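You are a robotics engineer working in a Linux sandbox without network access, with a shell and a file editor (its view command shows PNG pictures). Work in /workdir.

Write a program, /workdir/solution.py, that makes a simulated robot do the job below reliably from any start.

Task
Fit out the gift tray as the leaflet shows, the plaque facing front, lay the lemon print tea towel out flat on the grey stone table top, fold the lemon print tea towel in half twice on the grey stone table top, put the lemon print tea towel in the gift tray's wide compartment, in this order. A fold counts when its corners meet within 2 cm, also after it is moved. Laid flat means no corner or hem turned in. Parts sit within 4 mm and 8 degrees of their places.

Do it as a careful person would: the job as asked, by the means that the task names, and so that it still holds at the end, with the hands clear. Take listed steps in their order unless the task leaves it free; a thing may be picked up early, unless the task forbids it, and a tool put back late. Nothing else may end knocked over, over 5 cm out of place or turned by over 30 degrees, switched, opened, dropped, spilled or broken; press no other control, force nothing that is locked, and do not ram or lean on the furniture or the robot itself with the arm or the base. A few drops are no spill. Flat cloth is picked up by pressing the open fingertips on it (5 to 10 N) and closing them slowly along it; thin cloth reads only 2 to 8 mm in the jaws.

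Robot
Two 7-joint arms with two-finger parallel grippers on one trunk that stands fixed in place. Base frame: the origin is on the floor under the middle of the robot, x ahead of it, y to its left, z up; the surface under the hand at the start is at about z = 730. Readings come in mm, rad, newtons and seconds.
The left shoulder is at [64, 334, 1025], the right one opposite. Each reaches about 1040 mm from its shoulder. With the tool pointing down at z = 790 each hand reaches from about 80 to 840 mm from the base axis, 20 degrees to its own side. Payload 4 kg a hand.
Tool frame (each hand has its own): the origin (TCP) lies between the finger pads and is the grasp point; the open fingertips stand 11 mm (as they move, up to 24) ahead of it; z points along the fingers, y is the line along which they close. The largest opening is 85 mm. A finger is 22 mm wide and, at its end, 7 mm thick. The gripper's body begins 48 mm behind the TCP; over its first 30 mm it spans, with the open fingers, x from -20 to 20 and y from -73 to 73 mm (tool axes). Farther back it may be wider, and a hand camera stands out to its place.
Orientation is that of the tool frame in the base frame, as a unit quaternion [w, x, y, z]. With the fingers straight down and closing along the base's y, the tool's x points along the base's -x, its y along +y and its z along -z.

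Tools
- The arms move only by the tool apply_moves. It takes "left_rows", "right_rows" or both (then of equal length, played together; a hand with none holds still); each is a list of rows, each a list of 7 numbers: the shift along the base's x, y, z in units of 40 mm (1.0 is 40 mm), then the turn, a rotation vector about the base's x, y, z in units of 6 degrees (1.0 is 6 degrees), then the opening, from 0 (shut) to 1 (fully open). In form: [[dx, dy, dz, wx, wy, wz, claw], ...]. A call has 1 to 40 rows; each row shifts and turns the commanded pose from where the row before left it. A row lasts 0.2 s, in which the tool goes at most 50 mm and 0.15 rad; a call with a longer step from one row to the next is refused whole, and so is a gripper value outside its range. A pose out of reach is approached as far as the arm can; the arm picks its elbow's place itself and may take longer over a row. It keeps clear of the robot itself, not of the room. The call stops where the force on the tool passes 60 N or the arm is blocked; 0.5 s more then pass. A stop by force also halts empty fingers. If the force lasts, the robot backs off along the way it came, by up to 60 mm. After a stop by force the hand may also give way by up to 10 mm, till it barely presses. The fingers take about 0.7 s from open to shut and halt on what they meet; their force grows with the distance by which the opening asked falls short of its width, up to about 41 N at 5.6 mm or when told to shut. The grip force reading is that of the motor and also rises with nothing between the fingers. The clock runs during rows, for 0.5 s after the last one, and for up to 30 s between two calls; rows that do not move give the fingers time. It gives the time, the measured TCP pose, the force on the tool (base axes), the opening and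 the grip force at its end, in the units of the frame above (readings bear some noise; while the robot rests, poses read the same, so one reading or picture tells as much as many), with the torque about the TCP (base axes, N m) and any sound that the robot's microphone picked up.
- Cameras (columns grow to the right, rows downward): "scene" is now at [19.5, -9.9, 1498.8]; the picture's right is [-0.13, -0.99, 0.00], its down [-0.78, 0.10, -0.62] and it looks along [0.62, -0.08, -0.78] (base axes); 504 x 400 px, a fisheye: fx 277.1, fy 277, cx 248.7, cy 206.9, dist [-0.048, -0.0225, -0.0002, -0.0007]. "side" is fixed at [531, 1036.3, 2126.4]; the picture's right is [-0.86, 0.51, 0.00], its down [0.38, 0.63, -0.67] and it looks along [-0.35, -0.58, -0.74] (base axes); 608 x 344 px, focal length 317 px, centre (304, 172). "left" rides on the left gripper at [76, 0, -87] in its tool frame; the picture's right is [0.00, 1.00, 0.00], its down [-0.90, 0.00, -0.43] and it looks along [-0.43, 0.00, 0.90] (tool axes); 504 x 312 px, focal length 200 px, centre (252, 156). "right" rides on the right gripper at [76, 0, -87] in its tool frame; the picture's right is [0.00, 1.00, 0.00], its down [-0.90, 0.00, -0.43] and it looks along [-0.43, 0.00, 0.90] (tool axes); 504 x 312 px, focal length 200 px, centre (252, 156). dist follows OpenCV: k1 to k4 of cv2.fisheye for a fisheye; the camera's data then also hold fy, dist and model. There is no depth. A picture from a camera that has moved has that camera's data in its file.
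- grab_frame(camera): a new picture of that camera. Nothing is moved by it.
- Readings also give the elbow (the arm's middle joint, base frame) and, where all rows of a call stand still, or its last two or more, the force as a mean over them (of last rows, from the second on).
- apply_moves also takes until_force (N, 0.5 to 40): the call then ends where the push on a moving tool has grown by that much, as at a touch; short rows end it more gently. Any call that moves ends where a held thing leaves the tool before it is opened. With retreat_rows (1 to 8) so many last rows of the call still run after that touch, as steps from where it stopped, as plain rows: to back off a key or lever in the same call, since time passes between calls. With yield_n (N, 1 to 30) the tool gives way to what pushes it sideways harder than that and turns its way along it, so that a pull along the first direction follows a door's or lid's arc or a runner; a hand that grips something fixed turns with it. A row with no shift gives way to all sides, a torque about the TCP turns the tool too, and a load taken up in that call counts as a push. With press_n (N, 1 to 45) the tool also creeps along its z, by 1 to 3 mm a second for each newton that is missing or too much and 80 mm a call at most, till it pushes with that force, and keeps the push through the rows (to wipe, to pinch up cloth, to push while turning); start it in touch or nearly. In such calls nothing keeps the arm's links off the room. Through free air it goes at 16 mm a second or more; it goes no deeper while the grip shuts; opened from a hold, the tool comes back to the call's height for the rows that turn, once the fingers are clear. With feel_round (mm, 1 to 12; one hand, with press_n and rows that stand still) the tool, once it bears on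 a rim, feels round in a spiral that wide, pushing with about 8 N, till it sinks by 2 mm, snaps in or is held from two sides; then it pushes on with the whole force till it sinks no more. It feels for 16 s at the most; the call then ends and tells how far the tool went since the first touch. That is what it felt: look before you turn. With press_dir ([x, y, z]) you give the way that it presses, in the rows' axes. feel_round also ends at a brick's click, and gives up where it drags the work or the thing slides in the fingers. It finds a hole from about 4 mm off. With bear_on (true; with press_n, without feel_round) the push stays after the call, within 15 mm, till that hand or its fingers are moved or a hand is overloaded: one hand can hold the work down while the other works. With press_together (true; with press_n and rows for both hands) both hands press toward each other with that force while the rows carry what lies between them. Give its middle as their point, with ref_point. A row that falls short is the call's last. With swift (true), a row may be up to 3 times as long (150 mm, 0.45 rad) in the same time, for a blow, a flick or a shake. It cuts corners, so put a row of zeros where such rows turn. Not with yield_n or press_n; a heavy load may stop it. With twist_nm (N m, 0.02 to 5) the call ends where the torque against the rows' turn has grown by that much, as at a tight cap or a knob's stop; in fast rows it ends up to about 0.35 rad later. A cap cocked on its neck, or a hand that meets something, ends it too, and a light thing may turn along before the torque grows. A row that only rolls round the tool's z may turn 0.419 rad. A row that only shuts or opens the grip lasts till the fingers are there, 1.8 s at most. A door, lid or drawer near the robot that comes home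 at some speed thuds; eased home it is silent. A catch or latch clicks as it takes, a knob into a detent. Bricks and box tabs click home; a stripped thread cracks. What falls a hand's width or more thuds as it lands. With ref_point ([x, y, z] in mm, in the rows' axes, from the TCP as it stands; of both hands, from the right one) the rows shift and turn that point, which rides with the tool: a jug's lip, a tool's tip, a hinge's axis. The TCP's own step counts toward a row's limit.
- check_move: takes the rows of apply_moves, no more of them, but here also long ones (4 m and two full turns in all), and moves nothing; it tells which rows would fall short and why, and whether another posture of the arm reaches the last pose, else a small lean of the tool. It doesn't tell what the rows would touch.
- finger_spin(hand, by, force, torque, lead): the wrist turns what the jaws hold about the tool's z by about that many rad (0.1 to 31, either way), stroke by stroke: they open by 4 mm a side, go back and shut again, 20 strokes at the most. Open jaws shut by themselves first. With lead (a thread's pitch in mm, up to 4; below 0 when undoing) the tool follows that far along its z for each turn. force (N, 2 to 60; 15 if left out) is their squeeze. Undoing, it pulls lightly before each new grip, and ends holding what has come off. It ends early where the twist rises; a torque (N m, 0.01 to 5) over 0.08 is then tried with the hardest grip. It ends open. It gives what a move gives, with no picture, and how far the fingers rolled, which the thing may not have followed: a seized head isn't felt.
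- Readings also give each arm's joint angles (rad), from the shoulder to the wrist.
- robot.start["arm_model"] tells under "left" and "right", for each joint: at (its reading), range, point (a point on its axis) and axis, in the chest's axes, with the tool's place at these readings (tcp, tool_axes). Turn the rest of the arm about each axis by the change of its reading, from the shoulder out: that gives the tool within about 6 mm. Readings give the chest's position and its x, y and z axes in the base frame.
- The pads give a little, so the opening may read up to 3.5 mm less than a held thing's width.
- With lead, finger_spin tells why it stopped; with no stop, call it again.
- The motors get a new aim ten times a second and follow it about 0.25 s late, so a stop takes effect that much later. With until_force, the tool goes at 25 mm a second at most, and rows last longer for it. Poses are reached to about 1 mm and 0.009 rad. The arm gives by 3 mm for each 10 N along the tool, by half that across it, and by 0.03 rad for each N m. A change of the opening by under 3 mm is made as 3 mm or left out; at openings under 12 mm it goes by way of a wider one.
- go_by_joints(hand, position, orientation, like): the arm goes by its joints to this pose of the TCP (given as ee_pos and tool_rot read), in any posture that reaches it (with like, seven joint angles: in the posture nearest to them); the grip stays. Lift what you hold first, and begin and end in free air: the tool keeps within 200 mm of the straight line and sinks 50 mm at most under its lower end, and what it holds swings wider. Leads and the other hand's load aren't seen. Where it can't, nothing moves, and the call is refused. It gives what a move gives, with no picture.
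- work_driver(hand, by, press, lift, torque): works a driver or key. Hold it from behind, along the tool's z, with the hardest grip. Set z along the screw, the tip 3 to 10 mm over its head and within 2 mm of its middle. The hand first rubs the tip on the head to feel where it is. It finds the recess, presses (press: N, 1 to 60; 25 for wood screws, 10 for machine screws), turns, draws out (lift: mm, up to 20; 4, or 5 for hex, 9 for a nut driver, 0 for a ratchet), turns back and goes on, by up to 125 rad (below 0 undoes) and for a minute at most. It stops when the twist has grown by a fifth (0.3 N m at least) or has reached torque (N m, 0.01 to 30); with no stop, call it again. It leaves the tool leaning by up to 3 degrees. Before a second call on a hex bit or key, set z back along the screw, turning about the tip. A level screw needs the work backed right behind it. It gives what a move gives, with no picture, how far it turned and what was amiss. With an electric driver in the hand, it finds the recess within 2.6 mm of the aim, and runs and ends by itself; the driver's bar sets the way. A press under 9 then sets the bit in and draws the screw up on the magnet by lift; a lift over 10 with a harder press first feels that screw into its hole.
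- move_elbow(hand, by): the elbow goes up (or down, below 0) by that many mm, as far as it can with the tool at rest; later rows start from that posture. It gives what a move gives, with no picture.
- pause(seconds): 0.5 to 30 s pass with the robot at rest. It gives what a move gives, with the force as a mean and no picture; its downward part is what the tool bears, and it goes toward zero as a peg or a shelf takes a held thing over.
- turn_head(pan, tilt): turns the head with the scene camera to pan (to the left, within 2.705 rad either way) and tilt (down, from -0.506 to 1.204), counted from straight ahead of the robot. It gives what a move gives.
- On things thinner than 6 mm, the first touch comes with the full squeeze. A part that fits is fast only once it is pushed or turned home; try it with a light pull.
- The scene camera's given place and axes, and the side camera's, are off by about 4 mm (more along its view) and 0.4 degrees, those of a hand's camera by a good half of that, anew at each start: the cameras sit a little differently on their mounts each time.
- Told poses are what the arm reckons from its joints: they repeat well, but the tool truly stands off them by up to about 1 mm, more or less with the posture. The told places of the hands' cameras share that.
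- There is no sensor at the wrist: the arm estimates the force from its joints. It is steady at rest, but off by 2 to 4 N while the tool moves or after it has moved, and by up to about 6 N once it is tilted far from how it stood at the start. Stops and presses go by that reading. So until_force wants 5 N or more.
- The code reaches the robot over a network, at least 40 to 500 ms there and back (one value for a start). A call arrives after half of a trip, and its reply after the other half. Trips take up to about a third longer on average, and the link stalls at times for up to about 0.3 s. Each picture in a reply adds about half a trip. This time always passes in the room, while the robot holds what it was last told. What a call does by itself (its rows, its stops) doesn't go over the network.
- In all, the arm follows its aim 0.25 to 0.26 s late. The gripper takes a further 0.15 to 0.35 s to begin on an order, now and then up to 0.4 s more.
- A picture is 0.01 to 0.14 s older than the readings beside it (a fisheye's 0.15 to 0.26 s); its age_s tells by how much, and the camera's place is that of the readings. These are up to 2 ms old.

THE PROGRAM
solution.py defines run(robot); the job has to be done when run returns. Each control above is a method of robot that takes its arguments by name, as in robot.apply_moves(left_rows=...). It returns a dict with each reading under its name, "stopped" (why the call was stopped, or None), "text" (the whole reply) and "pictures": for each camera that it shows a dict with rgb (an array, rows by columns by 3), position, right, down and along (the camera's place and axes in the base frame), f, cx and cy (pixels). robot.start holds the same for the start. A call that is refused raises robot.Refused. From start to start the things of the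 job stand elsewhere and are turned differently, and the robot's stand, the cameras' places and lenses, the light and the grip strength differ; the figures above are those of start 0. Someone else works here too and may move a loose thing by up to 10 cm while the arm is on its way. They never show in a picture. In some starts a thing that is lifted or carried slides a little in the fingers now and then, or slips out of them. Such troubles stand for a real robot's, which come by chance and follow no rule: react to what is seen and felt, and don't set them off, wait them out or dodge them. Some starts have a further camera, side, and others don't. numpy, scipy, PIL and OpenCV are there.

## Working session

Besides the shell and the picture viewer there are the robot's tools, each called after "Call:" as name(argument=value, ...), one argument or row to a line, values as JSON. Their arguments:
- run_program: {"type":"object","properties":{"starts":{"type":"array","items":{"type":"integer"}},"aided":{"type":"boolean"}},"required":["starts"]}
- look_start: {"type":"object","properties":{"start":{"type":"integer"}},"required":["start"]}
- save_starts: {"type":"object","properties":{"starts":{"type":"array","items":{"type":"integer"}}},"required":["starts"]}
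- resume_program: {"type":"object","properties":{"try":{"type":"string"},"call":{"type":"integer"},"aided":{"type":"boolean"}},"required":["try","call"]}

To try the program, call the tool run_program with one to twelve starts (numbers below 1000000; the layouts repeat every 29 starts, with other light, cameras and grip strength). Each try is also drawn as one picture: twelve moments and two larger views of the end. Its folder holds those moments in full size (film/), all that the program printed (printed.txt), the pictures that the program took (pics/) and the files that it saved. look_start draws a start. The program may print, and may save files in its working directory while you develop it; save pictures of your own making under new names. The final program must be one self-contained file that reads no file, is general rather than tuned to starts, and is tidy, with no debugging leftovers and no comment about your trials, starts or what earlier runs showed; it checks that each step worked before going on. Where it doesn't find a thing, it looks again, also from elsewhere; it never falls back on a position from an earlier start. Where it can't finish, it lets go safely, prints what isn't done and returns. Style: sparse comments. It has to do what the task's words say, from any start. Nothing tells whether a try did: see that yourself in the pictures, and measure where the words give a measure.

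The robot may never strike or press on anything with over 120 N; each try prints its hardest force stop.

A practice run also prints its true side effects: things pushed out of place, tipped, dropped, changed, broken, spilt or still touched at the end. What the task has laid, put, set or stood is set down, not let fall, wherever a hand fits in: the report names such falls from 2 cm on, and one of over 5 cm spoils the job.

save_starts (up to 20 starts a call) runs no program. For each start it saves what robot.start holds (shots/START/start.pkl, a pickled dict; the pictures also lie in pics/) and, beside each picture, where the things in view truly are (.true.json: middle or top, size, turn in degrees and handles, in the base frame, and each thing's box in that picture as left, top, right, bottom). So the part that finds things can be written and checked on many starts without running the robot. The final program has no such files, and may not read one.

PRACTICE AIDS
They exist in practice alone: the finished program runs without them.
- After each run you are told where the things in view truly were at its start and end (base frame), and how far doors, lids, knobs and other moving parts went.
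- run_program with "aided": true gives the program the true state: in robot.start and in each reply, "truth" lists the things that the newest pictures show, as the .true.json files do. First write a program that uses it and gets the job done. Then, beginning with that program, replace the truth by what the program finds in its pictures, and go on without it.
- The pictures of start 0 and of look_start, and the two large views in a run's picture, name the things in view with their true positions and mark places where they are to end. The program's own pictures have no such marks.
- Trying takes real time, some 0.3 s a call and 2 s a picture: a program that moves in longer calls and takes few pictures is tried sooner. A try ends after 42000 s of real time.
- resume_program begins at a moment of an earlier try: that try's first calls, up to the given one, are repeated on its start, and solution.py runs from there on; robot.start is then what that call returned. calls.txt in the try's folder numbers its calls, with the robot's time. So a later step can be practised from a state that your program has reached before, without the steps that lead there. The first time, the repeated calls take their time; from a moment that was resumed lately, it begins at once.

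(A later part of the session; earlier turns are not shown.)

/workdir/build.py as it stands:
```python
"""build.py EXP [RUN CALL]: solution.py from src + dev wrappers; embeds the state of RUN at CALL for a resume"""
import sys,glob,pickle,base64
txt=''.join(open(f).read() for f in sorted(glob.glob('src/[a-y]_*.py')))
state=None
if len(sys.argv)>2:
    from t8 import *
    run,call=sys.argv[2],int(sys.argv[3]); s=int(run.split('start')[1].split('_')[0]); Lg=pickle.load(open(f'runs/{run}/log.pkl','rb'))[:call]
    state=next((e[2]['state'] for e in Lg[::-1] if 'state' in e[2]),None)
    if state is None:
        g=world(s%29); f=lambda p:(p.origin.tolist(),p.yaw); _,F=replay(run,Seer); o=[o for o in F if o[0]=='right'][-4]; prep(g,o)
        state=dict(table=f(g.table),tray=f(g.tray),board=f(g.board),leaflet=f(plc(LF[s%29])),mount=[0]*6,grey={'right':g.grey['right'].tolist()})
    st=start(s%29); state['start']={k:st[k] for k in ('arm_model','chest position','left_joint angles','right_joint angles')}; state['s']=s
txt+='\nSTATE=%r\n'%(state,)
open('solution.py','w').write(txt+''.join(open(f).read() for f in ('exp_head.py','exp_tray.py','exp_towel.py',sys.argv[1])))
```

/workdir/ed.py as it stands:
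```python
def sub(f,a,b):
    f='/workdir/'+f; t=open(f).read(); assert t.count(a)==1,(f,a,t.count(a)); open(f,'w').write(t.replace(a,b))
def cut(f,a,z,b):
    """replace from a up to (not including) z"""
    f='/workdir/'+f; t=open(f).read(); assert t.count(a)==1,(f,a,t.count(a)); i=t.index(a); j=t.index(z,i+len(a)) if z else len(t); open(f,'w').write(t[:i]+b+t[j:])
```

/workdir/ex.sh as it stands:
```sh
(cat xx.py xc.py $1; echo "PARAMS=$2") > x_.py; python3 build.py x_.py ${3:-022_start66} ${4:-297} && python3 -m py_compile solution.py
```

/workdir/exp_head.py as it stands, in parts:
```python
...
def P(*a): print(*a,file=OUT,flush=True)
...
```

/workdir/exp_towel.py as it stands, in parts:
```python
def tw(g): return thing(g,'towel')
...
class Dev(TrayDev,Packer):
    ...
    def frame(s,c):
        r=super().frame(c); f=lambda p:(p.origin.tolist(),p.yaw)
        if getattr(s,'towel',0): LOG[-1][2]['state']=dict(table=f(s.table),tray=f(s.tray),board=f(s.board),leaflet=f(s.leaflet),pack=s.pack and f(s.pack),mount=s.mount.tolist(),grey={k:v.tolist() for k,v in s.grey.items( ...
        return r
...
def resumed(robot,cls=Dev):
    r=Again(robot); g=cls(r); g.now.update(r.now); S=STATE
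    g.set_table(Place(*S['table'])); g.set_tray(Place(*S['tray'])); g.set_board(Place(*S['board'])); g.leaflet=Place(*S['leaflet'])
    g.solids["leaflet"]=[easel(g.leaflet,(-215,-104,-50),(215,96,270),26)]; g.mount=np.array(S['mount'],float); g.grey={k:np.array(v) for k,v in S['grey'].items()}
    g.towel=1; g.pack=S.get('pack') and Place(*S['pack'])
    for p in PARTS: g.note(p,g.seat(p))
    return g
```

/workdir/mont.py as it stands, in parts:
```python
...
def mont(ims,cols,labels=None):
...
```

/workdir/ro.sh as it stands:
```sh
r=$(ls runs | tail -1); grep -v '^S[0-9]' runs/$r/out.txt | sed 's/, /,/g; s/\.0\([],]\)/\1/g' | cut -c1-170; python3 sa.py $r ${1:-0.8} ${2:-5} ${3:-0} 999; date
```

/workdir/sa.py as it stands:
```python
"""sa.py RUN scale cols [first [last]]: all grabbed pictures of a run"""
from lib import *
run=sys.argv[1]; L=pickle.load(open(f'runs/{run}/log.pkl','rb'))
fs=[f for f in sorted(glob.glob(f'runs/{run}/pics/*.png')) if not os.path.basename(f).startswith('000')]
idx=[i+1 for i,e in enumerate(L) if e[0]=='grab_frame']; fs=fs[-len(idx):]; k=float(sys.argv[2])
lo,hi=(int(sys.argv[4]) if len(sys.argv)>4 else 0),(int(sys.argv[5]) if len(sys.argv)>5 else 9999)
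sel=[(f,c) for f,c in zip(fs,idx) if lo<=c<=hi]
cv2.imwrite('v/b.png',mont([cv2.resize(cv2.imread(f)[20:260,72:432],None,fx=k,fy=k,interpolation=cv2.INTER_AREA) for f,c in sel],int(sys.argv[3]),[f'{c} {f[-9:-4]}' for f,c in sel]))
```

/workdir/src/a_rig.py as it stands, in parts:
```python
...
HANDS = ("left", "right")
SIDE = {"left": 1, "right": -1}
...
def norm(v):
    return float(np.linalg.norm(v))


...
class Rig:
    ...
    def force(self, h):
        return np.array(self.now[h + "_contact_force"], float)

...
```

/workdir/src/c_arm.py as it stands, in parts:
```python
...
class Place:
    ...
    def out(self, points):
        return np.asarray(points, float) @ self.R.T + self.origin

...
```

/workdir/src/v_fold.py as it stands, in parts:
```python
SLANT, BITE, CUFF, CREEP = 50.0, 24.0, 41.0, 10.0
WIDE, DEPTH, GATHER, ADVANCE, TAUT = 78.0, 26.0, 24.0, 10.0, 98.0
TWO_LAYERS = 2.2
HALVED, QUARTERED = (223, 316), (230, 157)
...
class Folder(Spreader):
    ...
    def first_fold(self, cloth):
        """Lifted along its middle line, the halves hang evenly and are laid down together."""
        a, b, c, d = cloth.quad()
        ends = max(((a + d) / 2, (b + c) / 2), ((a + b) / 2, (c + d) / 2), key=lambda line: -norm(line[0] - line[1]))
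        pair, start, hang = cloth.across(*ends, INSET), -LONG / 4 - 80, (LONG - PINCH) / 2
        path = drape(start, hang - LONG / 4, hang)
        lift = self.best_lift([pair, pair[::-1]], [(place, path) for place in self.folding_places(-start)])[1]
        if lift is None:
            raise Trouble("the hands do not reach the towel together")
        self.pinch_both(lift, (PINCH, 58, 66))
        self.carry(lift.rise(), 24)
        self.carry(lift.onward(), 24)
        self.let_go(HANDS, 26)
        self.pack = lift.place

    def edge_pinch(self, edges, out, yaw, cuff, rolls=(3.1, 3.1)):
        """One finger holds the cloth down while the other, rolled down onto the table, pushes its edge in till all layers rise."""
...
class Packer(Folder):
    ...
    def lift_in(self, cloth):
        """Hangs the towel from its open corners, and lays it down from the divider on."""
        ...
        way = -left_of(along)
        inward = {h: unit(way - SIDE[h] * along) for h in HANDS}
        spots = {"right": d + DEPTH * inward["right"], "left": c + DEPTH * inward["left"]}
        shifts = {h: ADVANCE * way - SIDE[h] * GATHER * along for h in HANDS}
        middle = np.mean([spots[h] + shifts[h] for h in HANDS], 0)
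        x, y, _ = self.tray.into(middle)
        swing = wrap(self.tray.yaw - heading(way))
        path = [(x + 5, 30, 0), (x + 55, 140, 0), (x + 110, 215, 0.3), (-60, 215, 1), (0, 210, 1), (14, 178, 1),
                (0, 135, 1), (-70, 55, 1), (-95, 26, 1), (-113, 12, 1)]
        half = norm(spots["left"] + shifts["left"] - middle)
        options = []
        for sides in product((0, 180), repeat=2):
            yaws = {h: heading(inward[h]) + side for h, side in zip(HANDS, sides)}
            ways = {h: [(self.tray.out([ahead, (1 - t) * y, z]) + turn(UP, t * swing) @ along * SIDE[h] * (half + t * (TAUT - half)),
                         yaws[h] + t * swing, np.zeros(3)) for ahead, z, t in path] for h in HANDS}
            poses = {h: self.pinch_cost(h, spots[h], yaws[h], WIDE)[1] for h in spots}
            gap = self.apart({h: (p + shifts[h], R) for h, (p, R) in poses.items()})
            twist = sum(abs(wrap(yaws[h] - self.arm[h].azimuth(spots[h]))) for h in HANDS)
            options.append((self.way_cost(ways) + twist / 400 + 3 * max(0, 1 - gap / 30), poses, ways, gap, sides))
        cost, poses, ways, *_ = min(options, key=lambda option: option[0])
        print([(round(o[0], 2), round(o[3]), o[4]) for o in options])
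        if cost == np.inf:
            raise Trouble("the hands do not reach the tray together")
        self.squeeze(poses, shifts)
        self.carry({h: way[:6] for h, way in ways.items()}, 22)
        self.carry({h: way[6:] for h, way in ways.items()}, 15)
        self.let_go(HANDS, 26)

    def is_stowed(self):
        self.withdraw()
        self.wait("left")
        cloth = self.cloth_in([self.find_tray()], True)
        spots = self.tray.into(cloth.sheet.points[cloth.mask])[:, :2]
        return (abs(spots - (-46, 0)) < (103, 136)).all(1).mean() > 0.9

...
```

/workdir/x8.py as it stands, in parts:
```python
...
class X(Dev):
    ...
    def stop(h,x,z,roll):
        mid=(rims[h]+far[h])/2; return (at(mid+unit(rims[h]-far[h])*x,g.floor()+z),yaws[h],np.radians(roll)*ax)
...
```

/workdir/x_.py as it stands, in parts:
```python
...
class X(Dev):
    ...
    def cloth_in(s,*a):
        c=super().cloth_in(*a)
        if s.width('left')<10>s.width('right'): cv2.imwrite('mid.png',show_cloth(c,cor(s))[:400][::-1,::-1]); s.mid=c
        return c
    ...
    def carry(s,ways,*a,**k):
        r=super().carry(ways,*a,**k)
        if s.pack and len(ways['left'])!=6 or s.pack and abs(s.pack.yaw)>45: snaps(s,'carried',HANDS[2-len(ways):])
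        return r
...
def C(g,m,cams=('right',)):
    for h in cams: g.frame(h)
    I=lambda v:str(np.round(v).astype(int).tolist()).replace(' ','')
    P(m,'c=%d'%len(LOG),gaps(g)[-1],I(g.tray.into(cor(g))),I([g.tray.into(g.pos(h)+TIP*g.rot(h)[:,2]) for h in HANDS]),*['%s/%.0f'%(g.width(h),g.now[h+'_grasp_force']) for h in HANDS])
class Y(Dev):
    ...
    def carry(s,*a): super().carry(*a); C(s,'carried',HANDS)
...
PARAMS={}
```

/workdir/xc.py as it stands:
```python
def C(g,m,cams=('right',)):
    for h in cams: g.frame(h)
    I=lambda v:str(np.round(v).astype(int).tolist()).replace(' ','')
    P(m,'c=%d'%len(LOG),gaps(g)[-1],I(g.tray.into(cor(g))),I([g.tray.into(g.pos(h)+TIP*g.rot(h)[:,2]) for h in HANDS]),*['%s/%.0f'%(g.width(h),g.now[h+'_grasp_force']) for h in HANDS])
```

View /workdir/v/b.png

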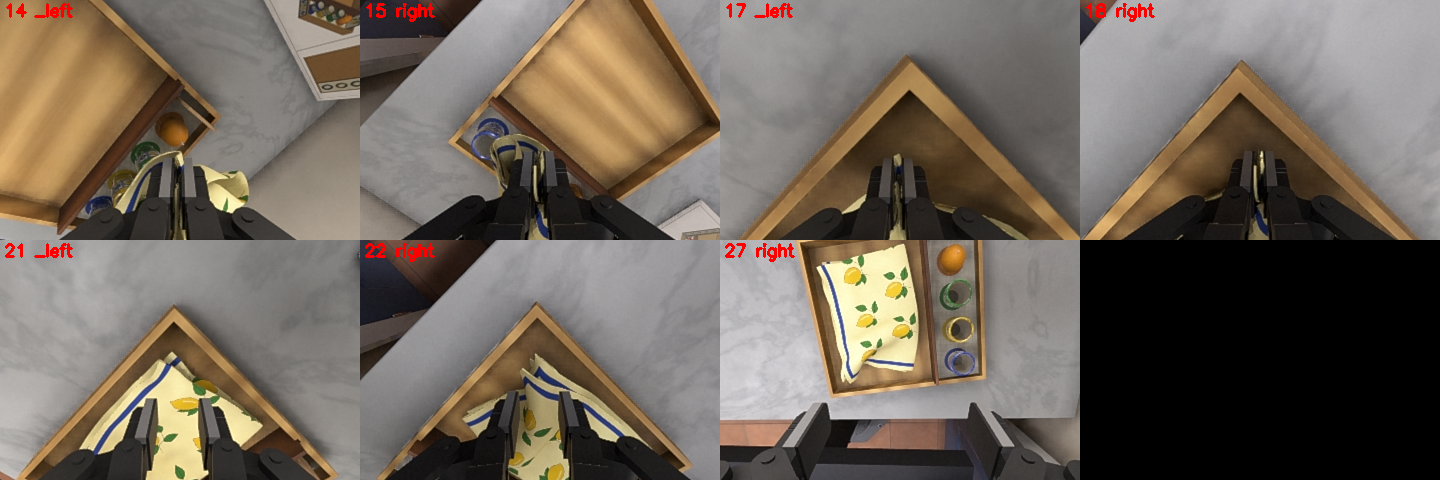

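```bash
cd /workdir && python3 - <<'E'
from ed import *
f='src/v_fold.py'
sub(f,"(0, 135, 1), (-70, 55, 1), (-95, 26, 1), (-113, 12, 1)]","(2, 135, 1), (-62, 60, 1), (END, DROP, 1)]")
sub(f,"TAUT = 78.0, 26.0, 24.0, 10.0, 98.0","TAUT, END, DROP = 78.0, 26.0, 24.0, 10.0, 79.0, -98, 40")
sub(f,"""15)
        self.let_go(HANDS, 26)

    def is_st""","""15)
        self.let_go(HANDS, 56)

    def is_st""")
sub(f,"        print([(round(o[0], 2), round(o[3]), o[4]) for o in options])\n","")
E
cat > x16.py <<'E'
class Y(Dev):
    def squeeze(s,*a): super().squeeze(*a); C(s,'shut')
    def let_go(s,*a): C(s,'laid'); P(s.force('right')); super().let_go(*a)
@guarded
def run(robot):
    globals().update(PARAMS)
    g=resumed(robot,Y); cloth=g.cloth_in([g.frame('right')])
    g.lift_in(cloth); C(g,'free',HANDS); P(tw(g)['top_z']-730)
E
cat > rm.sh <<'E'
# rm.sh N K: logs of the last N runs, and their last K pictures
for r in $(ls runs | tail -$1); do echo $r; grep -v '^S[0-9]' runs/$r/out.txt | sed 's/, /,/g; s/\.0\([],]\)/\1/g' | cut -c1-170; done
python3 - <<F
from lib import *
fs=[f for r in sorted(glob.glob('runs/*'))[-$1:] for f in sorted(glob.glob(r+'/pics/*.png'))[-$2:]]
cv2.imwrite('v/b.png',mont([cv2.resize(cv2.imread(f)[20:260,92:412],None,fx=.75,fy=.75,interpolation=cv2.INTER_AREA) for f in fs],6,[f[5:8]+f[-10:-4] for f in fs]))
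F
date
E
chmod +x rm.sh; ./ex.sh x16.py "{}" 049_start66 89
```

```text
(no output)
```

Call:
resume_program(
  try="049_start66",
  call=366,
  aided=true,
)

```text
start 66: the program ran to its end; ended at 789 s after 17 calls; force stops 0; side effects: none; picture: runs/055_start66/film.png
truly, at the start (base frame, mm): wooden gift tray middle [508.0, -489.0, 748.0], turned -85.0 degrees; tray divider middle [437.0, 225.0, 761.0], turned -87.0 degrees; blue gift cup middle [381.0, 287.0, 764.0], turned -87.0 degrees; yellow gift cup middle [433.0, 340.0, 764.0], turned -87.0 degrees; green gift cup middle [362.0, 355.0, 764.0], turned -169.0 degrees; citrus candle middle [491.0, 320.0, 764.0], turned -92.0 degrees; gift plaque middle [554.0, 319.0, 768.0], turned -87.0 degrees; lemon print tea towel middle [445.0, -79.0, 749.0], its own corners [[531.0, -48.0, 731.0], [384.0, 27.0, 731.0], [411.0, -221.0, 731.0], [568.0, -87.0, 736.0]], 30% lying open; grey stone table top top [663.0, -63.0, 730.0], turned 92.0 degrees; gift tray's wide compartment top [504.0, -444.0, 736.0], turned -85.0 degrees; cup board middle [433.0, 285.0, 740.0], turned -87.0 degrees
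truly, at the end (base frame, mm): wooden gift tray middle [487.0, -284.0, 748.0], turned -81.0 degrees; tray divider middle [495.0, -339.0, 759.0], turned -81.0 degrees; blue gift cup middle [406.0, -399.0, 764.0], turned 135.0 degrees; yellow gift cup middle [463.0, -390.0, 764.0], turned -166.0 degrees; green gift cup middle [520.0, -381.0, 764.0], turned 16.0 degrees; citrus candle middle [577.0, -373.0, 765.0], turned 136.0 degrees; gift plaque middle [617.0, -367.0, 768.0], turned -81.0 degrees; lemon print tea towel middle [484.0, -237.0, 748.0], its own corners [[376.0, -187.0, 773.0], [372.0, -201.0, 764.0], [377.0, -215.0, 737.0], [377.0, -193.0, 763.0]], 22% lying open; grey stone table top top [663.0, -63.0, 730.0], turned 92.0 degrees; gift tray's wide compartment top [480.0, -238.0, 736.0], turned -81.0 degrees; gift tray leaflet middle [896.0, -367.0, 863.0], turned -78.0 degrees
```

```bash
cd /workdir && ./ex.sh x16.py "dict(WIDE=60.,DEPTH=17.,GATHER=12.,ADVANCE=8.,TAUT=90.,END=-104)" 049_start66 89
```

```text
(no output)
```

Call:
resume_program(
  try="049_start66",
  call=366,
  aided=true,
)

```text
start 66: the program ran to its end; ended at 798 s after 16 calls; force stops 0; side effects: none; picture: runs/056_start66/film.png
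truly, at the start (base frame, mm): wooden gift tray middle [508.0, -489.0, 748.0], turned -85.0 degrees; tray divider middle [437.0, 225.0, 761.0], turned -87.0 degrees; blue gift cup middle [381.0, 287.0, 764.0], turned -87.0 degrees; yellow gift cup middle [433.0, 340.0, 764.0], turned -87.0 degrees; green gift cup middle [362.0, 355.0, 764.0], turned -169.0 degrees; citrus candle middle [491.0, 320.0, 764.0], turned -92.0 degrees; gift plaque middle [554.0, 319.0, 768.0], turned -87.0 degrees; lemon print tea towel middle [445.0, -79.0, 749.0], its own corners [[531.0, -48.0, 731.0], [384.0, 27.0, 731.0], [411.0, -221.0, 731.0], [568.0, -87.0, 736.0]], 30% lying open; grey stone table top top [663.0, -63.0, 730.0], turned 92.0 degrees; gift tray's wide compartment top [504.0, -444.0, 736.0], turned -85.0 degrees; cup board middle [433.0, 285.0, 740.0], turned -87.0 degrees
truly, at the end (base frame, mm): wooden gift tray middle [487.0, -284.0, 748.0], turned -81.0 degrees; tray divider middle [495.0, -339.0, 759.0], turned -81.0 degrees; blue gift cup middle [406.0, -399.0, 764.0], turned 135.0 degrees; yellow gift cup middle [463.0, -390.0, 764.0], turned -166.0 degrees; green gift cup middle [520.0, -381.0, 764.0], turned 16.0 degrees; citrus candle middle [577.0, -373.0, 765.0], turned 136.0 degrees; gift plaque middle [617.0, -367.0, 768.0], turned -81.0 degrees; lemon print tea towel middle [484.0, -248.0, 746.0], its own corners [[371.0, -185.0, 738.0], [364.0, -203.0, 743.0], [455.0, -207.0, 737.0], [369.0, -187.0, 737.0]], 24% lying open; grey stone table top top [663.0, -63.0, 730.0], turned 92.0 degrees; gift tray's wide compartment top [480.0, -238.0, 736.0], turned -81.0 degrees; gift tray leaflet middle [896.0, -367.0, 863.0], turned -78.0 degrees
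```

```bash
cd /workdir && ./rm.sh 2 3
```

```text
055_start66
shut c=9 14 [[-362,-101,20],[-361,-102,17],[-359,-95,10],[-358,-99,7]] [[-361,62,1],[-349,-85,1]] 4.8/42 4.8/42
laid c=12 13 [[-111,-95,57],[-110,-95,54],[-108,-88,48],[-108,-91,45]] [[-98,80,39],[-97,-79,39]] 4.4/42 4.8/42
[-0.6 -0.2  0.5]
free c=16 46 [[-115,-95,43],[-101,-102,34],[-87,-99,7],[-109,-95,33]] [[-98,79,128],[-97,-79,130]] 56.0/0 56.0/0
55.0
056_start66
shut c=8 12 [[-357,-104,1],[-358,-109,12],[-358,-108,1],[-357,-106,12]] [[-371,80,1],[-356,-105,1]] 3.2/11 3.6/13
laid c=11 89 [[-106,-90,39],[-107,-95,50],[-83,-20,7],[-106,-91,50]] [[-104,89,39],[-104,-90,39]] 3.2/11 3.6/13
[-0.7 -0.9  1.4]
free c=15 91 [[-117,-100,8],[-101,-110,13],[-83,-20,7],[-116,-102,7]] [[-104,89,130],[-103,-90,129]] 56.4/0 56.4/0
45.0
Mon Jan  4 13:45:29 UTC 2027
```

View /workdir/v/b.png

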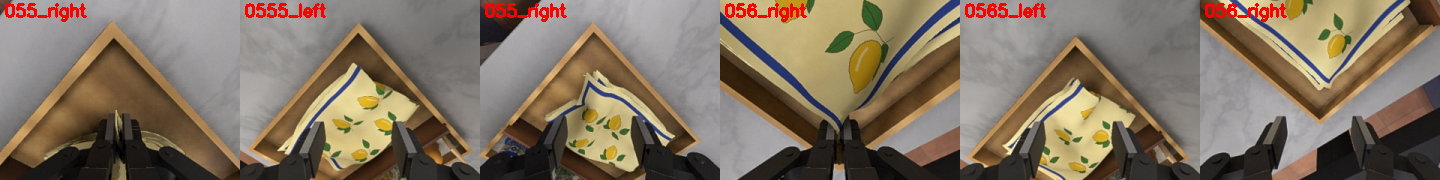

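```bash
cd /workdir && python3 - <<'E'
from ed import *
f='src/v_fold.py'
cut(f,"        self.carry({h: way[6:] for h","    def is_stowed",'''        stop = lambda h, *point: (self.tray.out(point), *ways[h][-1][1:])
        self.carry({h: [ways[h][6]] + [stop(h, *point) for point in LANDING[h]] for h in HANDS}, 15)
        self.let_go(["right"], 30, 70)
        self.carry({"left": [stop("left", *point) for point in PULL]}, 10)
        self.let_go(["left"], 40)

''')
sub(f,"TWO_LAYERS = 2.2",'''LANDING = {"right": ((-50, -100, 65), (-96, -108, 14)), "left": ((-50, 58, 75), (-84, 46, 45))}
PULL = ((-96, 76, 25), (-98, 92, 14))
TWO_LAYERS = 2.2''')
E
sed -i "s/C(s,'laid'); P(s.force('right'));/C(s,'laid',('right',));/" x16.py; ./ex.sh x16.py "{}" 049_start66 89
```

```text
(no output)
```

Call:
resume_program(
  try="049_start66",
  call=366,
  aided=true,
)

```text
start 66: the program ran to its end; ended at 795 s after 21 calls; force stops 0; side effects: none; picture: runs/057_start66/film.png
truly, at the start (base frame, mm): wooden gift tray middle [508.0, -489.0, 748.0], turned -85.0 degrees; tray divider middle [437.0, 225.0, 761.0], turned -87.0 degrees; blue gift cup middle [381.0, 287.0, 764.0], turned -87.0 degrees; yellow gift cup middle [433.0, 340.0, 764.0], turned -87.0 degrees; green gift cup middle [362.0, 355.0, 764.0], turned -169.0 degrees; citrus candle middle [491.0, 320.0, 764.0], turned -92.0 degrees; gift plaque middle [554.0, 319.0, 768.0], turned -87.0 degrees; lemon print tea towel middle [445.0, -79.0, 749.0], its own corners [[531.0, -48.0, 731.0], [384.0, 27.0, 731.0], [411.0, -221.0, 731.0], [568.0, -87.0, 736.0]], 30% lying open; grey stone table top top [663.0, -63.0, 730.0], turned 92.0 degrees; gift tray's wide compartment top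 [504.0, -444.0, 736.0], turned -85.0 degrees; cup board middle [433.0, 285.0, 740.0], turned -87.0 degrees
truly, at the end (base frame, mm): wooden gift tray middle [485.0, -284.0, 748.0], turned -81.0 degrees; tray divider middle [493.0, -339.0, 759.0], turned -81.0 degrees; blue gift cup middle [405.0, -400.0, 764.0], turned 135.0 degrees; yellow gift cup middle [462.0, -391.0, 764.0], turned -166.0 degrees; green gift cup middle [519.0, -381.0, 764.0], turned 17.0 degrees; gift plaque middle [616.0, -366.0, 768.0], turned -81.0 degrees; lemon print tea towel middle [480.0, -242.0, 744.0], its own corners [[381.0, -169.0, 737.0], [363.0, -188.0, 738.0], [363.0, -194.0, 737.0], [379.0, -176.0, 737.0]], 26% lying open; grey stone table top top [663.0, -63.0, 730.0], turned 92.0 degrees; gift tray's wide compartment top [478.0, -239.0, 736.0], turned -81.0 degrees; gift tray leaflet middle [896.0, -367.0, 863.0], turned -78.0 degrees
```

```bash
cd /workdir && ./ro.sh 1 4 13
```

```text
shut c=9 17 [[-357,-95,9],[-353,-93,16],[-360,-98,1],[-353,-94,1]] [[-361,63,1],[-347,-86,1]] 4.0/42 4.4/42
laid c=12 18 [[-107,-116,21],[-101,-115,29],[-107,-116,12],[-101,-114,13]] [[-83,46,44],[-95,-107,14]] 4.0/42 4.0/42
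laid c=16 31 [[-132,-88,7],[-116,-108,10],[-110,-109,7],[-125,-90,7]] [[-98,92,13],[-95,-107,83]] 4.0/42 30.4/0
free c=20 31 [[-132,-88,7],[-116,-108,8],[-110,-109,7],[-125,-91,7]] [[-98,92,102],[-95,-107,83]] 40.0/0 30.4/0
36.0
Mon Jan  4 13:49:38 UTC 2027
```

View /workdir/v/b.png

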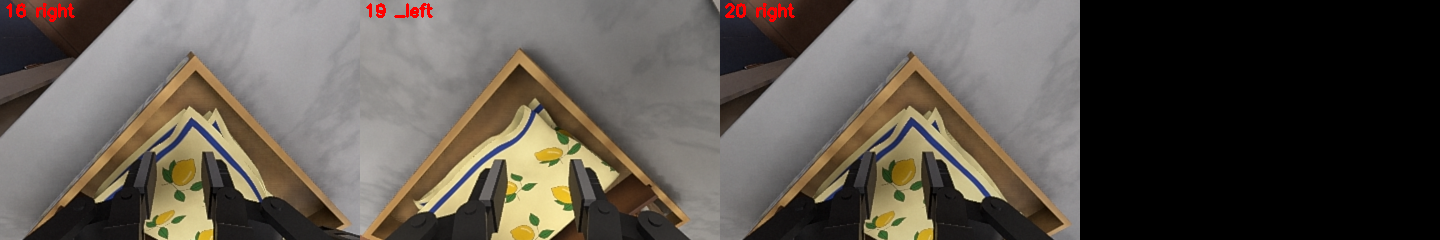

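```bash
cd /workdir && python3 - <<'E'
from ed import *
f='src/v_fold.py'
cut(f,"        stop = lambda h, *point","    def is_stowed",'''        self.carry({h: way[6:] for h, way in ways.items()}, 15)
        self.let_go(HANDS, 44)

''')
cut(f,"LANDING = ","TWO_LAYERS = ","")
sub(f,"along * SIDE[h] * (half + t * (TAUT - half)),","(spots[h] + shifts[h] - middle),")
sub(f,'''        half = norm(spots["left"] + shifts["left"] - middle)\n''',"")
sub(f,"TAUT, END, DROP = 78.0, 26.0, 24.0, 10.0, 79.0, -98, 40","END, DROP = 78.0, 26.0, 3.0, 0.0, -106, 38")
E
./ex.sh x16.py "{}" 049_start66 89
```

```text
(no output)
```

Call:
resume_program(
  try="049_start66",
  call=366,
  aided=true,
)

```text
start 66: the program ran to its end; ended at 811 s after 16 calls; force stops 0; side effects: none; picture: runs/058_start66/film.png
truly, at the start (base frame, mm): wooden gift tray middle [508.0, -489.0, 748.0], turned -85.0 degrees; tray divider middle [437.0, 225.0, 761.0], turned -87.0 degrees; blue gift cup middle [381.0, 287.0, 764.0], turned -87.0 degrees; yellow gift cup middle [433.0, 340.0, 764.0], turned -87.0 degrees; green gift cup middle [362.0, 355.0, 764.0], turned -169.0 degrees; citrus candle middle [491.0, 320.0, 764.0], turned -92.0 degrees; gift plaque middle [554.0, 319.0, 768.0], turned -87.0 degrees; lemon print tea towel middle [445.0, -79.0, 749.0], its own corners [[531.0, -48.0, 731.0], [384.0, 27.0, 731.0], [411.0, -221.0, 731.0], [568.0, -87.0, 736.0]], 30% lying open; grey stone table top top [663.0, -63.0, 730.0], turned 92.0 degrees; gift tray's wide compartment top [504.0, -444.0, 736.0], turned -85.0 degrees; cup board middle [433.0, 285.0, 740.0], turned -87.0 degrees
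truly, at the end (base frame, mm): wooden gift tray middle [487.0, -284.0, 748.0], turned -81.0 degrees; tray divider middle [495.0, -339.0, 759.0], turned -81.0 degrees; blue gift cup middle [406.0, -399.0, 764.0], turned 135.0 degrees; yellow gift cup middle [463.0, -390.0, 764.0], turned -166.0 degrees; green gift cup middle [520.0, -381.0, 764.0], turned 16.0 degrees; citrus candle middle [577.0, -373.0, 765.0], turned 136.0 degrees; gift plaque middle [617.0, -366.0, 768.0], turned -81.0 degrees; lemon print tea towel middle [484.0, -238.0, 741.0], its own corners [[377.0, -175.0, 762.0], [365.0, -188.0, 748.0], [377.0, -178.0, 746.0], [374.0, -174.0, 749.0]], 26% lying open; grey stone table top top [663.0, -63.0, 730.0], turned 92.0 degrees; gift tray's wide compartment top [480.0, -238.0, 736.0], turned -81.0 degrees; gift tray leaflet middle [896.0, -367.0, 863.0], turned -78.0 degrees
```

```bash
cd /workdir && ./ex.sh x16.py "dict(WIDE=84.,DEPTH=31.,GATHER=6.,ADVANCE=14.,END=-100)" 049_start66 89
```

```text
(no output)
```

Call:
resume_program(
  try="049_start66",
  call=366,
  aided=true,
)

```text
start 66: the program ran to its end; ended at 821 s after 16 calls; force stops 0; side effects: none; picture: runs/059_start66/film.png
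truly, at the start (base frame, mm): wooden gift tray middle [508.0, -489.0, 748.0], turned -85.0 degrees; tray divider middle [437.0, 225.0, 761.0], turned -87.0 degrees; blue gift cup middle [381.0, 287.0, 764.0], turned -87.0 degrees; yellow gift cup middle [433.0, 340.0, 764.0], turned -87.0 degrees; green gift cup middle [362.0, 355.0, 764.0], turned -169.0 degrees; citrus candle middle [491.0, 320.0, 764.0], turned -92.0 degrees; gift plaque middle [554.0, 319.0, 768.0], turned -87.0 degrees; lemon print tea towel middle [445.0, -79.0, 749.0], its own corners [[531.0, -48.0, 731.0], [384.0, 27.0, 731.0], [411.0, -221.0, 731.0], [568.0, -87.0, 736.0]], 30% lying open; grey stone table top top [663.0, -63.0, 730.0], turned 92.0 degrees; gift tray's wide compartment top [504.0, -444.0, 736.0], turned -85.0 degrees; cup board middle [433.0, 285.0, 740.0], turned -87.0 degrees
truly, at the end (base frame, mm): wooden gift tray middle [487.0, -284.0, 748.0], turned -81.0 degrees; tray divider middle [495.0, -339.0, 759.0], turned -81.0 degrees; blue gift cup middle [406.0, -399.0, 764.0], turned 135.0 degrees; yellow gift cup middle [463.0, -390.0, 764.0], turned -166.0 degrees; green gift cup middle [520.0, -381.0, 764.0], turned 16.0 degrees; citrus candle middle [577.0, -373.0, 765.0], turned 136.0 degrees; gift plaque middle [617.0, -367.0, 768.0], turned -81.0 degrees; lemon print tea towel middle [489.0, -233.0, 747.0], its own corners [[382.0, -174.0, 741.0], [373.0, -189.0, 763.0], [393.0, -178.0, 737.0], [384.0, -175.0, 740.0]], 23% lying open; grey stone table top top [663.0, -63.0, 730.0], turned 92.0 degrees; gift tray's wide compartment top [480.0, -238.0, 736.0], turned -81.0 degrees; gift tray leaflet middle [896.0, -367.0, 863.0], turned -78.0 degrees
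```

```bash
cd /workdir && ./rm.sh 2 3
```

```text
058_start66
shut c=8 29 [[-359,-109,30],[-360,-111,20],[-359,-111,10],[-358,-109,1]] [[-372,81,1],[-356,-107,1]] 4.0/9 3.2/42
laid c=11 29 [[-110,-96,66],[-110,-98,56],[-109,-98,46],[-109,-96,37]] [[-106,95,37],[-106,-95,37]] 4.0/10 3.2/42
free c=15 23 [[-126,-93,32],[-115,-107,18],[-123,-93,16],[-128,-96,19]] [[-107,96,127],[-105,-94,128]] 44.0/0 44.0/0
32.0
059_start66
shut c=8 29 [[-339,-97,9],[-340,-99,29],[-336,-93,1],[-338,-96,5]] [[-354,78,3],[-340,-98,1]] 6.8/25 4.0/41
laid c=11 30 [[-98,-88,45],[-98,-89,65],[-94,-84,36],[-97,-87,41]] [[-101,88,37],[-99,-90,37]] 6.8/24 4.0/42
free c=15 35 [[-127,-88,11],[-113,-99,33],[-121,-77,7],[-125,-86,10]] [[-100,88,128],[-99,-89,127]] 44.8/0 44.0/0
48.0
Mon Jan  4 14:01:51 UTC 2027
```

View /workdir/v/b.png

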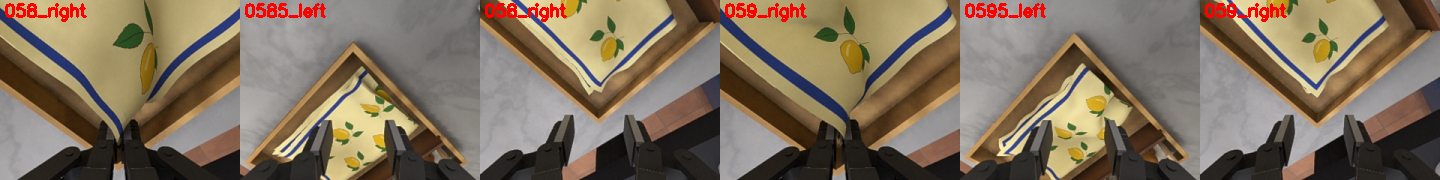

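```bash
cd /workdir; wc -l src/*.py; cat src/v_fold.py src/z_run.py
```

```text
   161 src/a_rig.py
    35 src/b_cam.py
   160 src/c_arm.py
   152 src/d_motion.py
   139 src/e_see.py
    94 src/f_fit.py
   219 src/g_scene.py
   236 src/h_parts.py
   252 src/i_fitter.py
    86 src/s_slide.py
   192 src/t_cloth.py
   336 src/u_towel.py
   233 src/v_fold.py
    15 src/z_run.py
  2310 total


SLANT, BITE, CUFF, CREEP = 50.0, 24.0, 41.0, 10.0
WIDE, DEPTH, GATHER, ADVANCE, END, DROP = 78.0, 26.0, 3.0, 0.0, -106, 38
TWO_LAYERS = 2.2
HALVED, QUARTERED = (223, 316), (230, 157)
ARC = ((0.9, 0.18), (0.55, 0.56), (0.15, 0.83), (-0.2, 0.8), (-0.55, 0.58), (-0.8, 0.3), (-0.94, 0.12), (-1, 0))


def leaning(toward, degrees):
    """The lean of a hand whose body tips this way."""
    return np.radians(degrees) * left_of(toward)


class Flap:
    """The half of the once folded towel that is turned over: its hem runs from the folded edge to the open corner."""

    def __init__(self, hem, goal):
        self.hem, self.goal, self.length = hem, goal, norm(hem[1] - hem[0])
        self.along = unit(hem[1] - hem[0])
        self.out = left_of(self.along) * np.sign(left_of(self.along) @ (hem[0] - goal[0]))
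        self.yaw = heading(self.out) + 90

    def lifted(self, s, height, lean):
        """A stop for the hand that holds the folded edge."""
        return self.hem[0] - (BITE + height / 4) * self.out + s * self.along + height * UP, self.yaw + 90, leaning(-self.out, lean)

    def astride(self, s, opening, spin=0.0, depth=BITE, height=1.5):
        """A slanted pose with one fingertip on the table under the hem."""
        R = joined(self.yaw, leaning(self.out, SLANT))
        R = turn(R[:, 2], spin * np.sign(R[:, 0] @ self.along)) @ R
        up = R[:, 1] * np.sign(R[2, 1])
        nose = self.hem[0] + s * self.along - depth * self.out + (7 * up[2] + 11 * abs(R[2, 0]) + height) * UP
        return nose + opening / 2 * up - tip_ahead(opening) * R[:, 2], R, opening / JAW

    def across(self, tip):
        """The points of the hem and of the opposite side that lie abreast of a fingertip."""
        share = (tip - self.hem[0]) @ self.along / self.length
        return [ends[0] + share * (ends[1] - ends[0]) for ends in (self.hem, self.goal)]

    def over(self, h, tip, arc, shift=0.0):
        """Stops on the arc that takes a point of the flap to its mirror image."""
        a, b = self.across(tip)
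        radius, leans = (tip - (a + b) / 2) @ unit(a - b), (-30, 0, SLANT) if h == "right" else (-45, 0, 0)
        return [((a + b) / 2 + radius * x * unit(a - b) + (radius * z + 13) * UP + shift, self.yaw,
                 leaning(self.out, np.interp(x, (-0.8, 0.2, 0.95), leans))) for x, z in arc]


class Folder(Spreader):
    """Folds the spread towel twice."""

    pack = None

    def folding_places(self, behind):
        """Places for the first fold, those first where the second is easiest."""
        def strain(place):
            flap = Flap(*(place.out([[LONG / 4, y, 0], [-LONG / 4, y, 0]]) for y in (-SHORT / 2, SHORT / 2)))
            threading = max(self.cost("right", *flap.astride(*stop)[:2], stop[1]) for stop in ((44, 46, 40, -25), (200, 34)))
            turning = self.way_cost({h: flap.over(h, flap.lifted(s, 0, 0)[0], ARC[::7]) for h, s in zip(HANDS, (22, 200))})
            return turning + threading + self.pinch_cost("left", *flap.lifted(14, 0, 0)[:2])[0]
        places = [Place([x, y, self.floor()], 13) for x in (420, 440, 460) for y in (-35, -10, -60, 15, -80, -100)]
        return sorted((place for place in places if self.has_room(place, behind, LONG / 2 + 60, SHORT - 30)), key=strain)[:4]

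    def first_fold(self, cloth):
        """Lifted along its middle line, the halves hang evenly and are laid down together."""
        a, b, c, d = cloth.quad()
        ends = max(((a + d) / 2, (b + c) / 2), ((a + b) / 2, (c + d) / 2), key=lambda line: -norm(line[0] - line[1]))
        pair, start, hang = cloth.across(*ends, INSET), -LONG / 4 - 80, (LONG - PINCH) / 2
        path = drape(start, hang - LONG / 4, hang)
        lift = self.best_lift([pair, pair[::-1]], [(place, path) for place in self.folding_places(-start)])[1]
        if lift is None:
            raise Trouble("the hands do not reach the towel together")
        self.pinch_both(lift, (PINCH, 58, 66))
        self.carry(lift.rise(), 24)
        self.carry(lift.onward(), 24)
        self.let_go(HANDS, 26)
        self.pack = lift.place

    def edge_pinch(self, edges, out, yaw, cuff, rolls=(3.1, 3.1)):
        """One finger holds the cloth down while the other, rolled down onto the table, pushes its edge in till all layers rise."""
        def pose(h, gap):
            return self.holding(h, edges[h] + (gap / 2 - cuff) * out, yaw, leaning(out, np.interp(-gap, (-cuff, -12), rolls)), True)
        self.stand_on({h: pose(h, cuff + 7) for h in edges}, cuff + 7)
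        claws = closing(cuff + 7)
        poses = {h: [pose(h, max(claw * JAW, 6)) for claw in np.r_[claws[0], claws]] for h in edges}
        self.play({h: [(at(p, self.aim[h][0][2]), R, claw) for (p, R), claw in zip(poses[h], claws)] for h in edges}, press_n=8, press_dir=DOWN)

    def open_toward(self, way):
        """Opens both hands so that only the fingers on this side move."""
        self.play({h: [(p + t * R[:, 1] * np.sign(R[:, 1] @ way), R, 26 / JAW) for t in (0.1, 7, 10)] for h, (p, R) in self.aim.items()})

    def trace(self, flap):
        """The left hand lifts the folded edge; the right takes both hems between its fingers there and slides to the open corner."""
        lifted = lambda *stop: self.holding("left", *flap.lifted(*stop))
        self.travel("right", *flap.astride(70, 46, 40, -30, 30)[:2], self.floor() + 130, 46)
        self.edge_pinch({"left": flap.lifted(0, 0, 0)[0]}, -flap.along, flap.yaw + 90, 36)
        self.carry({"left": [flap.lifted(34, 25, 5), flap.lifted(43, 60, 22)]}, 15)
        self.move({"right": [flap.astride(44, 46, 40, depth) for depth in (-25, BITE + 9)]}, step=12)
        self.move({"right": [flap.astride(70, 42, 25, BITE + 7), flap.astride(104, 34, 0, BITE + 2)],
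                   "left": [lifted(34, 42, 15), lifted(30, 12, 0)]}, step=8)
        self.go("right", *flap.astride(flap.length - 26, 34), step=10)
        gaps = [34, 34, 28, 22, 16, 11, 0, 0, 0]
        self.play({"right": [(*flap.astride(flap.length - 26, max(a, 3))[:2], b / JAW) for a, b in zip(gaps, gaps[1:])]})
        self.let_go(["left"], 30, 50)

    def turn_over(self, flap):
        """Just before they come down, the hands see how far the lower half has slid."""
        tips = {h: self.tip(h) for h in HANDS}
        self.carry({h: flap.over(h, tips[h], ARC[:-2]) for h in HANDS}, 20)
        nooks = self.cloth_in([self.frame(h) for h in HANDS]).tips
        slid = {h: min((nook.tip - corner for nook in nooks if norm(nook.tip - corner) < 32), key=norm, default=0)
                for h, corner in zip(HANDS, flap.goal)}
        self.carry({h: flap.over(h, tips[h], ARC[-2:], slid[h] + CREEP * flap.out + 4 * flap.along) for h in HANDS}, 15)
        self.open_toward(flap.out)
        self.move({h: [(p - x * flap.out + z * UP, R) for x, z in ((12, 4), (42, 7), (55, 50))] for h, (p, R) in self.aim.items()}, step=15)

    def folded(self, size, slack):
        cloth = self.view_bed(self.pack.origin, 380)
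        if not cloth.is_oblong(size, slack):
            raise Trouble("the corners of the fold do not meet")
        return cloth

    def take_corner(self, slack):
        """Gives the corners that the once folded towel had when the right hand got both its layers."""
        for attempt in range(3):
            a, b, c, d = self.folded(HALVED, slack + 6 * attempt).squared()
            flap = Flap(np.array([b, a]), np.array([c, d]))
            self.trace(flap)
            if self.width("right") > TWO_LAYERS:
                return a, b, c, d
            self.move({"right": [flap.astride(flap.length - 26, 26, 0, depth, z) for depth, z in ((BITE, 8), (-25, 8), (-25, 80))]}, step=8)
        raise Trouble("the fingers do not get both layers of the towel")

    def second_fold(self, slack):
        a, b, c, d = self.take_corner(slack)
        width = norm(a - d)
        cloth = self.cloth_seen("left", (a + b + 2 * (c + d)) / 6, 330, self.pack.yaw + np.array([0, 20]), False)
        _, b, c, d = cloth.squared()
        a = cloth.rim(d + (width - 65) * unit(b - c), unit(c - d))
        flap = Flap(np.array([b, d + width * unit(a - d)]), np.array([c, d]))
        self.edge_pinch({"left": b + 22 * flap.along}, flap.out, flap.yaw, CUFF)
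        self.turn_over(flap)
        self.pack = Place((c + d) / 2 + width / 4 * flap.out, heading(flap.out))

    def fold(self):
        """A fold that is not neat is spread out again."""
        for slack in (13, 13, 14, 15, 17, 20):
            try:
                self.first_fold(self.spread())
                self.second_fold(slack)
                return self.folded(QUARTERED, slack)
            except Lost:
                raise
            except Trouble:
                self.put_down()
        raise Trouble("the folds do not come out neat")


class Packer(Folder):
    """Draws the folded towel into the tray, for which the tray is slid up to it."""

    def __init__(self, robot):
        super().__init__(robot)
        self.homes = []

    def clear_bed(self):
        self.homes = [(self.shift_tray, self.tray), (self.shift_board, self.board)]
        self.shift_board(self.table.inner([625, self.table.into(self.board.origin)[1], 0], -90))

    def squeeze(self, poses, shifts):
        """The fingers stand on the table on both sides of a corner and push its edges together, so that all layers rise."""
        self.stand_on(poses, WIDE)
        claws = closing(WIDE)
        gaps = np.r_[WIDE, claws * JAW]
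        with suppress(Slipped):
            self.play({h: [(at(p + (1 - gap / WIDE) * shifts[h], self.aim[h][0][2] + tip_ahead(gap) - tip_ahead(WIDE)), R, claw)
                           for gap, claw in zip(gaps, claws)] for h, (p, R) in poses.items()}, press_n=4, press_dir=DOWN)

    def lift_in(self, cloth):
        """Hangs the towel from its open corners, and lays it down from the divider on."""
        _, _, c, d = corners = cloth.squared()
        along, middle = unit(c - d), (c + d) / 2
        way = -left_of(along)
        inward = {h: unit(way - SIDE[h] * along) for h in HANDS}
        spots = {"right": d + DEPTH * inward["right"], "left": c + DEPTH * inward["left"]}
        shifts = {h: ADVANCE * way - SIDE[h] * GATHER * along for h in HANDS}
        middle = np.mean([spots[h] + shifts[h] for h in HANDS], 0)
        x, y, _ = self.tray.into(middle)
        swing = wrap(self.tray.yaw - heading(way))
        path = [(x + 5, 30, 0), (x + 55, 140, 0), (x + 110, 215, 0.3), (-60, 215, 1), (0, 210, 1), (14, 178, 1),
                (2, 135, 1), (-62, 60, 1), (END, DROP, 1)]
        options = []
        for sides in product((0, 180), repeat=2):
            yaws = {h: heading(inward[h]) + side for h, side in zip(HANDS, sides)}
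            ways = {h: [(self.tray.out([ahead, (1 - t) * y, z]) + turn(UP, t * swing) @ (spots[h] + shifts[h] - middle),
                         yaws[h] + t * swing, np.zeros(3)) for ahead, z, t in path] for h in HANDS}
            poses = {h: self.pinch_cost(h, spots[h], yaws[h], WIDE)[1] for h in spots}
            gap = self.apart({h: (p + shifts[h], R) for h, (p, R) in poses.items()})
            twist = sum(abs(wrap(yaws[h] - self.arm[h].azimuth(spots[h]))) for h in HANDS)
            options.append((self.way_cost(ways) + twist / 400 + 3 * max(0, 1 - gap / 30), poses, ways, gap, sides))
        cost, poses, ways, *_ = min(options, key=lambda option: option[0])
        if cost == np.inf:
            raise Trouble("the hands do not reach the tray together")
        self.squeeze(poses, shifts)
        self.carry({h: way[:6] for h, way in ways.items()}, 22)
        self.carry({h: way[6:] for h, way in ways.items()}, 15)
        self.let_go(HANDS, 44)

    def is_stowed(self):
        self.withdraw()
        self.wait("left")
        cloth = self.cloth_in([self.find_tray()], True)
        spots = self.tray.into(cloth.sheet.points[cloth.mask])[:, :2]
        return (abs(spots - (-46, 0)) < (103, 136)).all(1).mean() > 0.9

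    def stow(self):
        for gap in (72, 85, 100):
            self.shift_tray(Place(self.pack.out([SHORT / 4 + gap, 0, 0]), self.pack.yaw - 3).inner([150, 0, 0]))
            cloth = self.folded(QUARTERED, 30)
            self.pack = cloth.box()[0].inner([0, 0, 0], -90)
            try:
                self.lift_in(cloth)
            except Trouble:
                self.let_go(HANDS, 30)
            if self.is_stowed():
                return
        raise Trouble("the towel does not lie in the wide compartment")

    def tidy(self):
        for shift, home in self.homes:
            shift(home)
        for h in HANDS:
            self.park(h, 30)


def run(robot):
    job = Packer(robot)
    steps = [("fit out the tray", job.fit_out), ("make room on the table", job.clear_bed), ("lay out and fold the towel", job.fold),
             ("put the towel in the tray", job.stow), ("slide the tray and the board back", job.tidy)]
    try:
        while steps:
            steps[0][1]()
            del steps[0]
    except (Trouble, robot.Refused) as trouble:
        print(f"Not done: {'; '.join(name for name, _ in steps)} ({trouble}).")
        for step in (job.put_down, job.tidy) if job.homes else (job.clear_hands,) if job.table else ():
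            with suppress(Trouble, robot.Refused):
                step()
```

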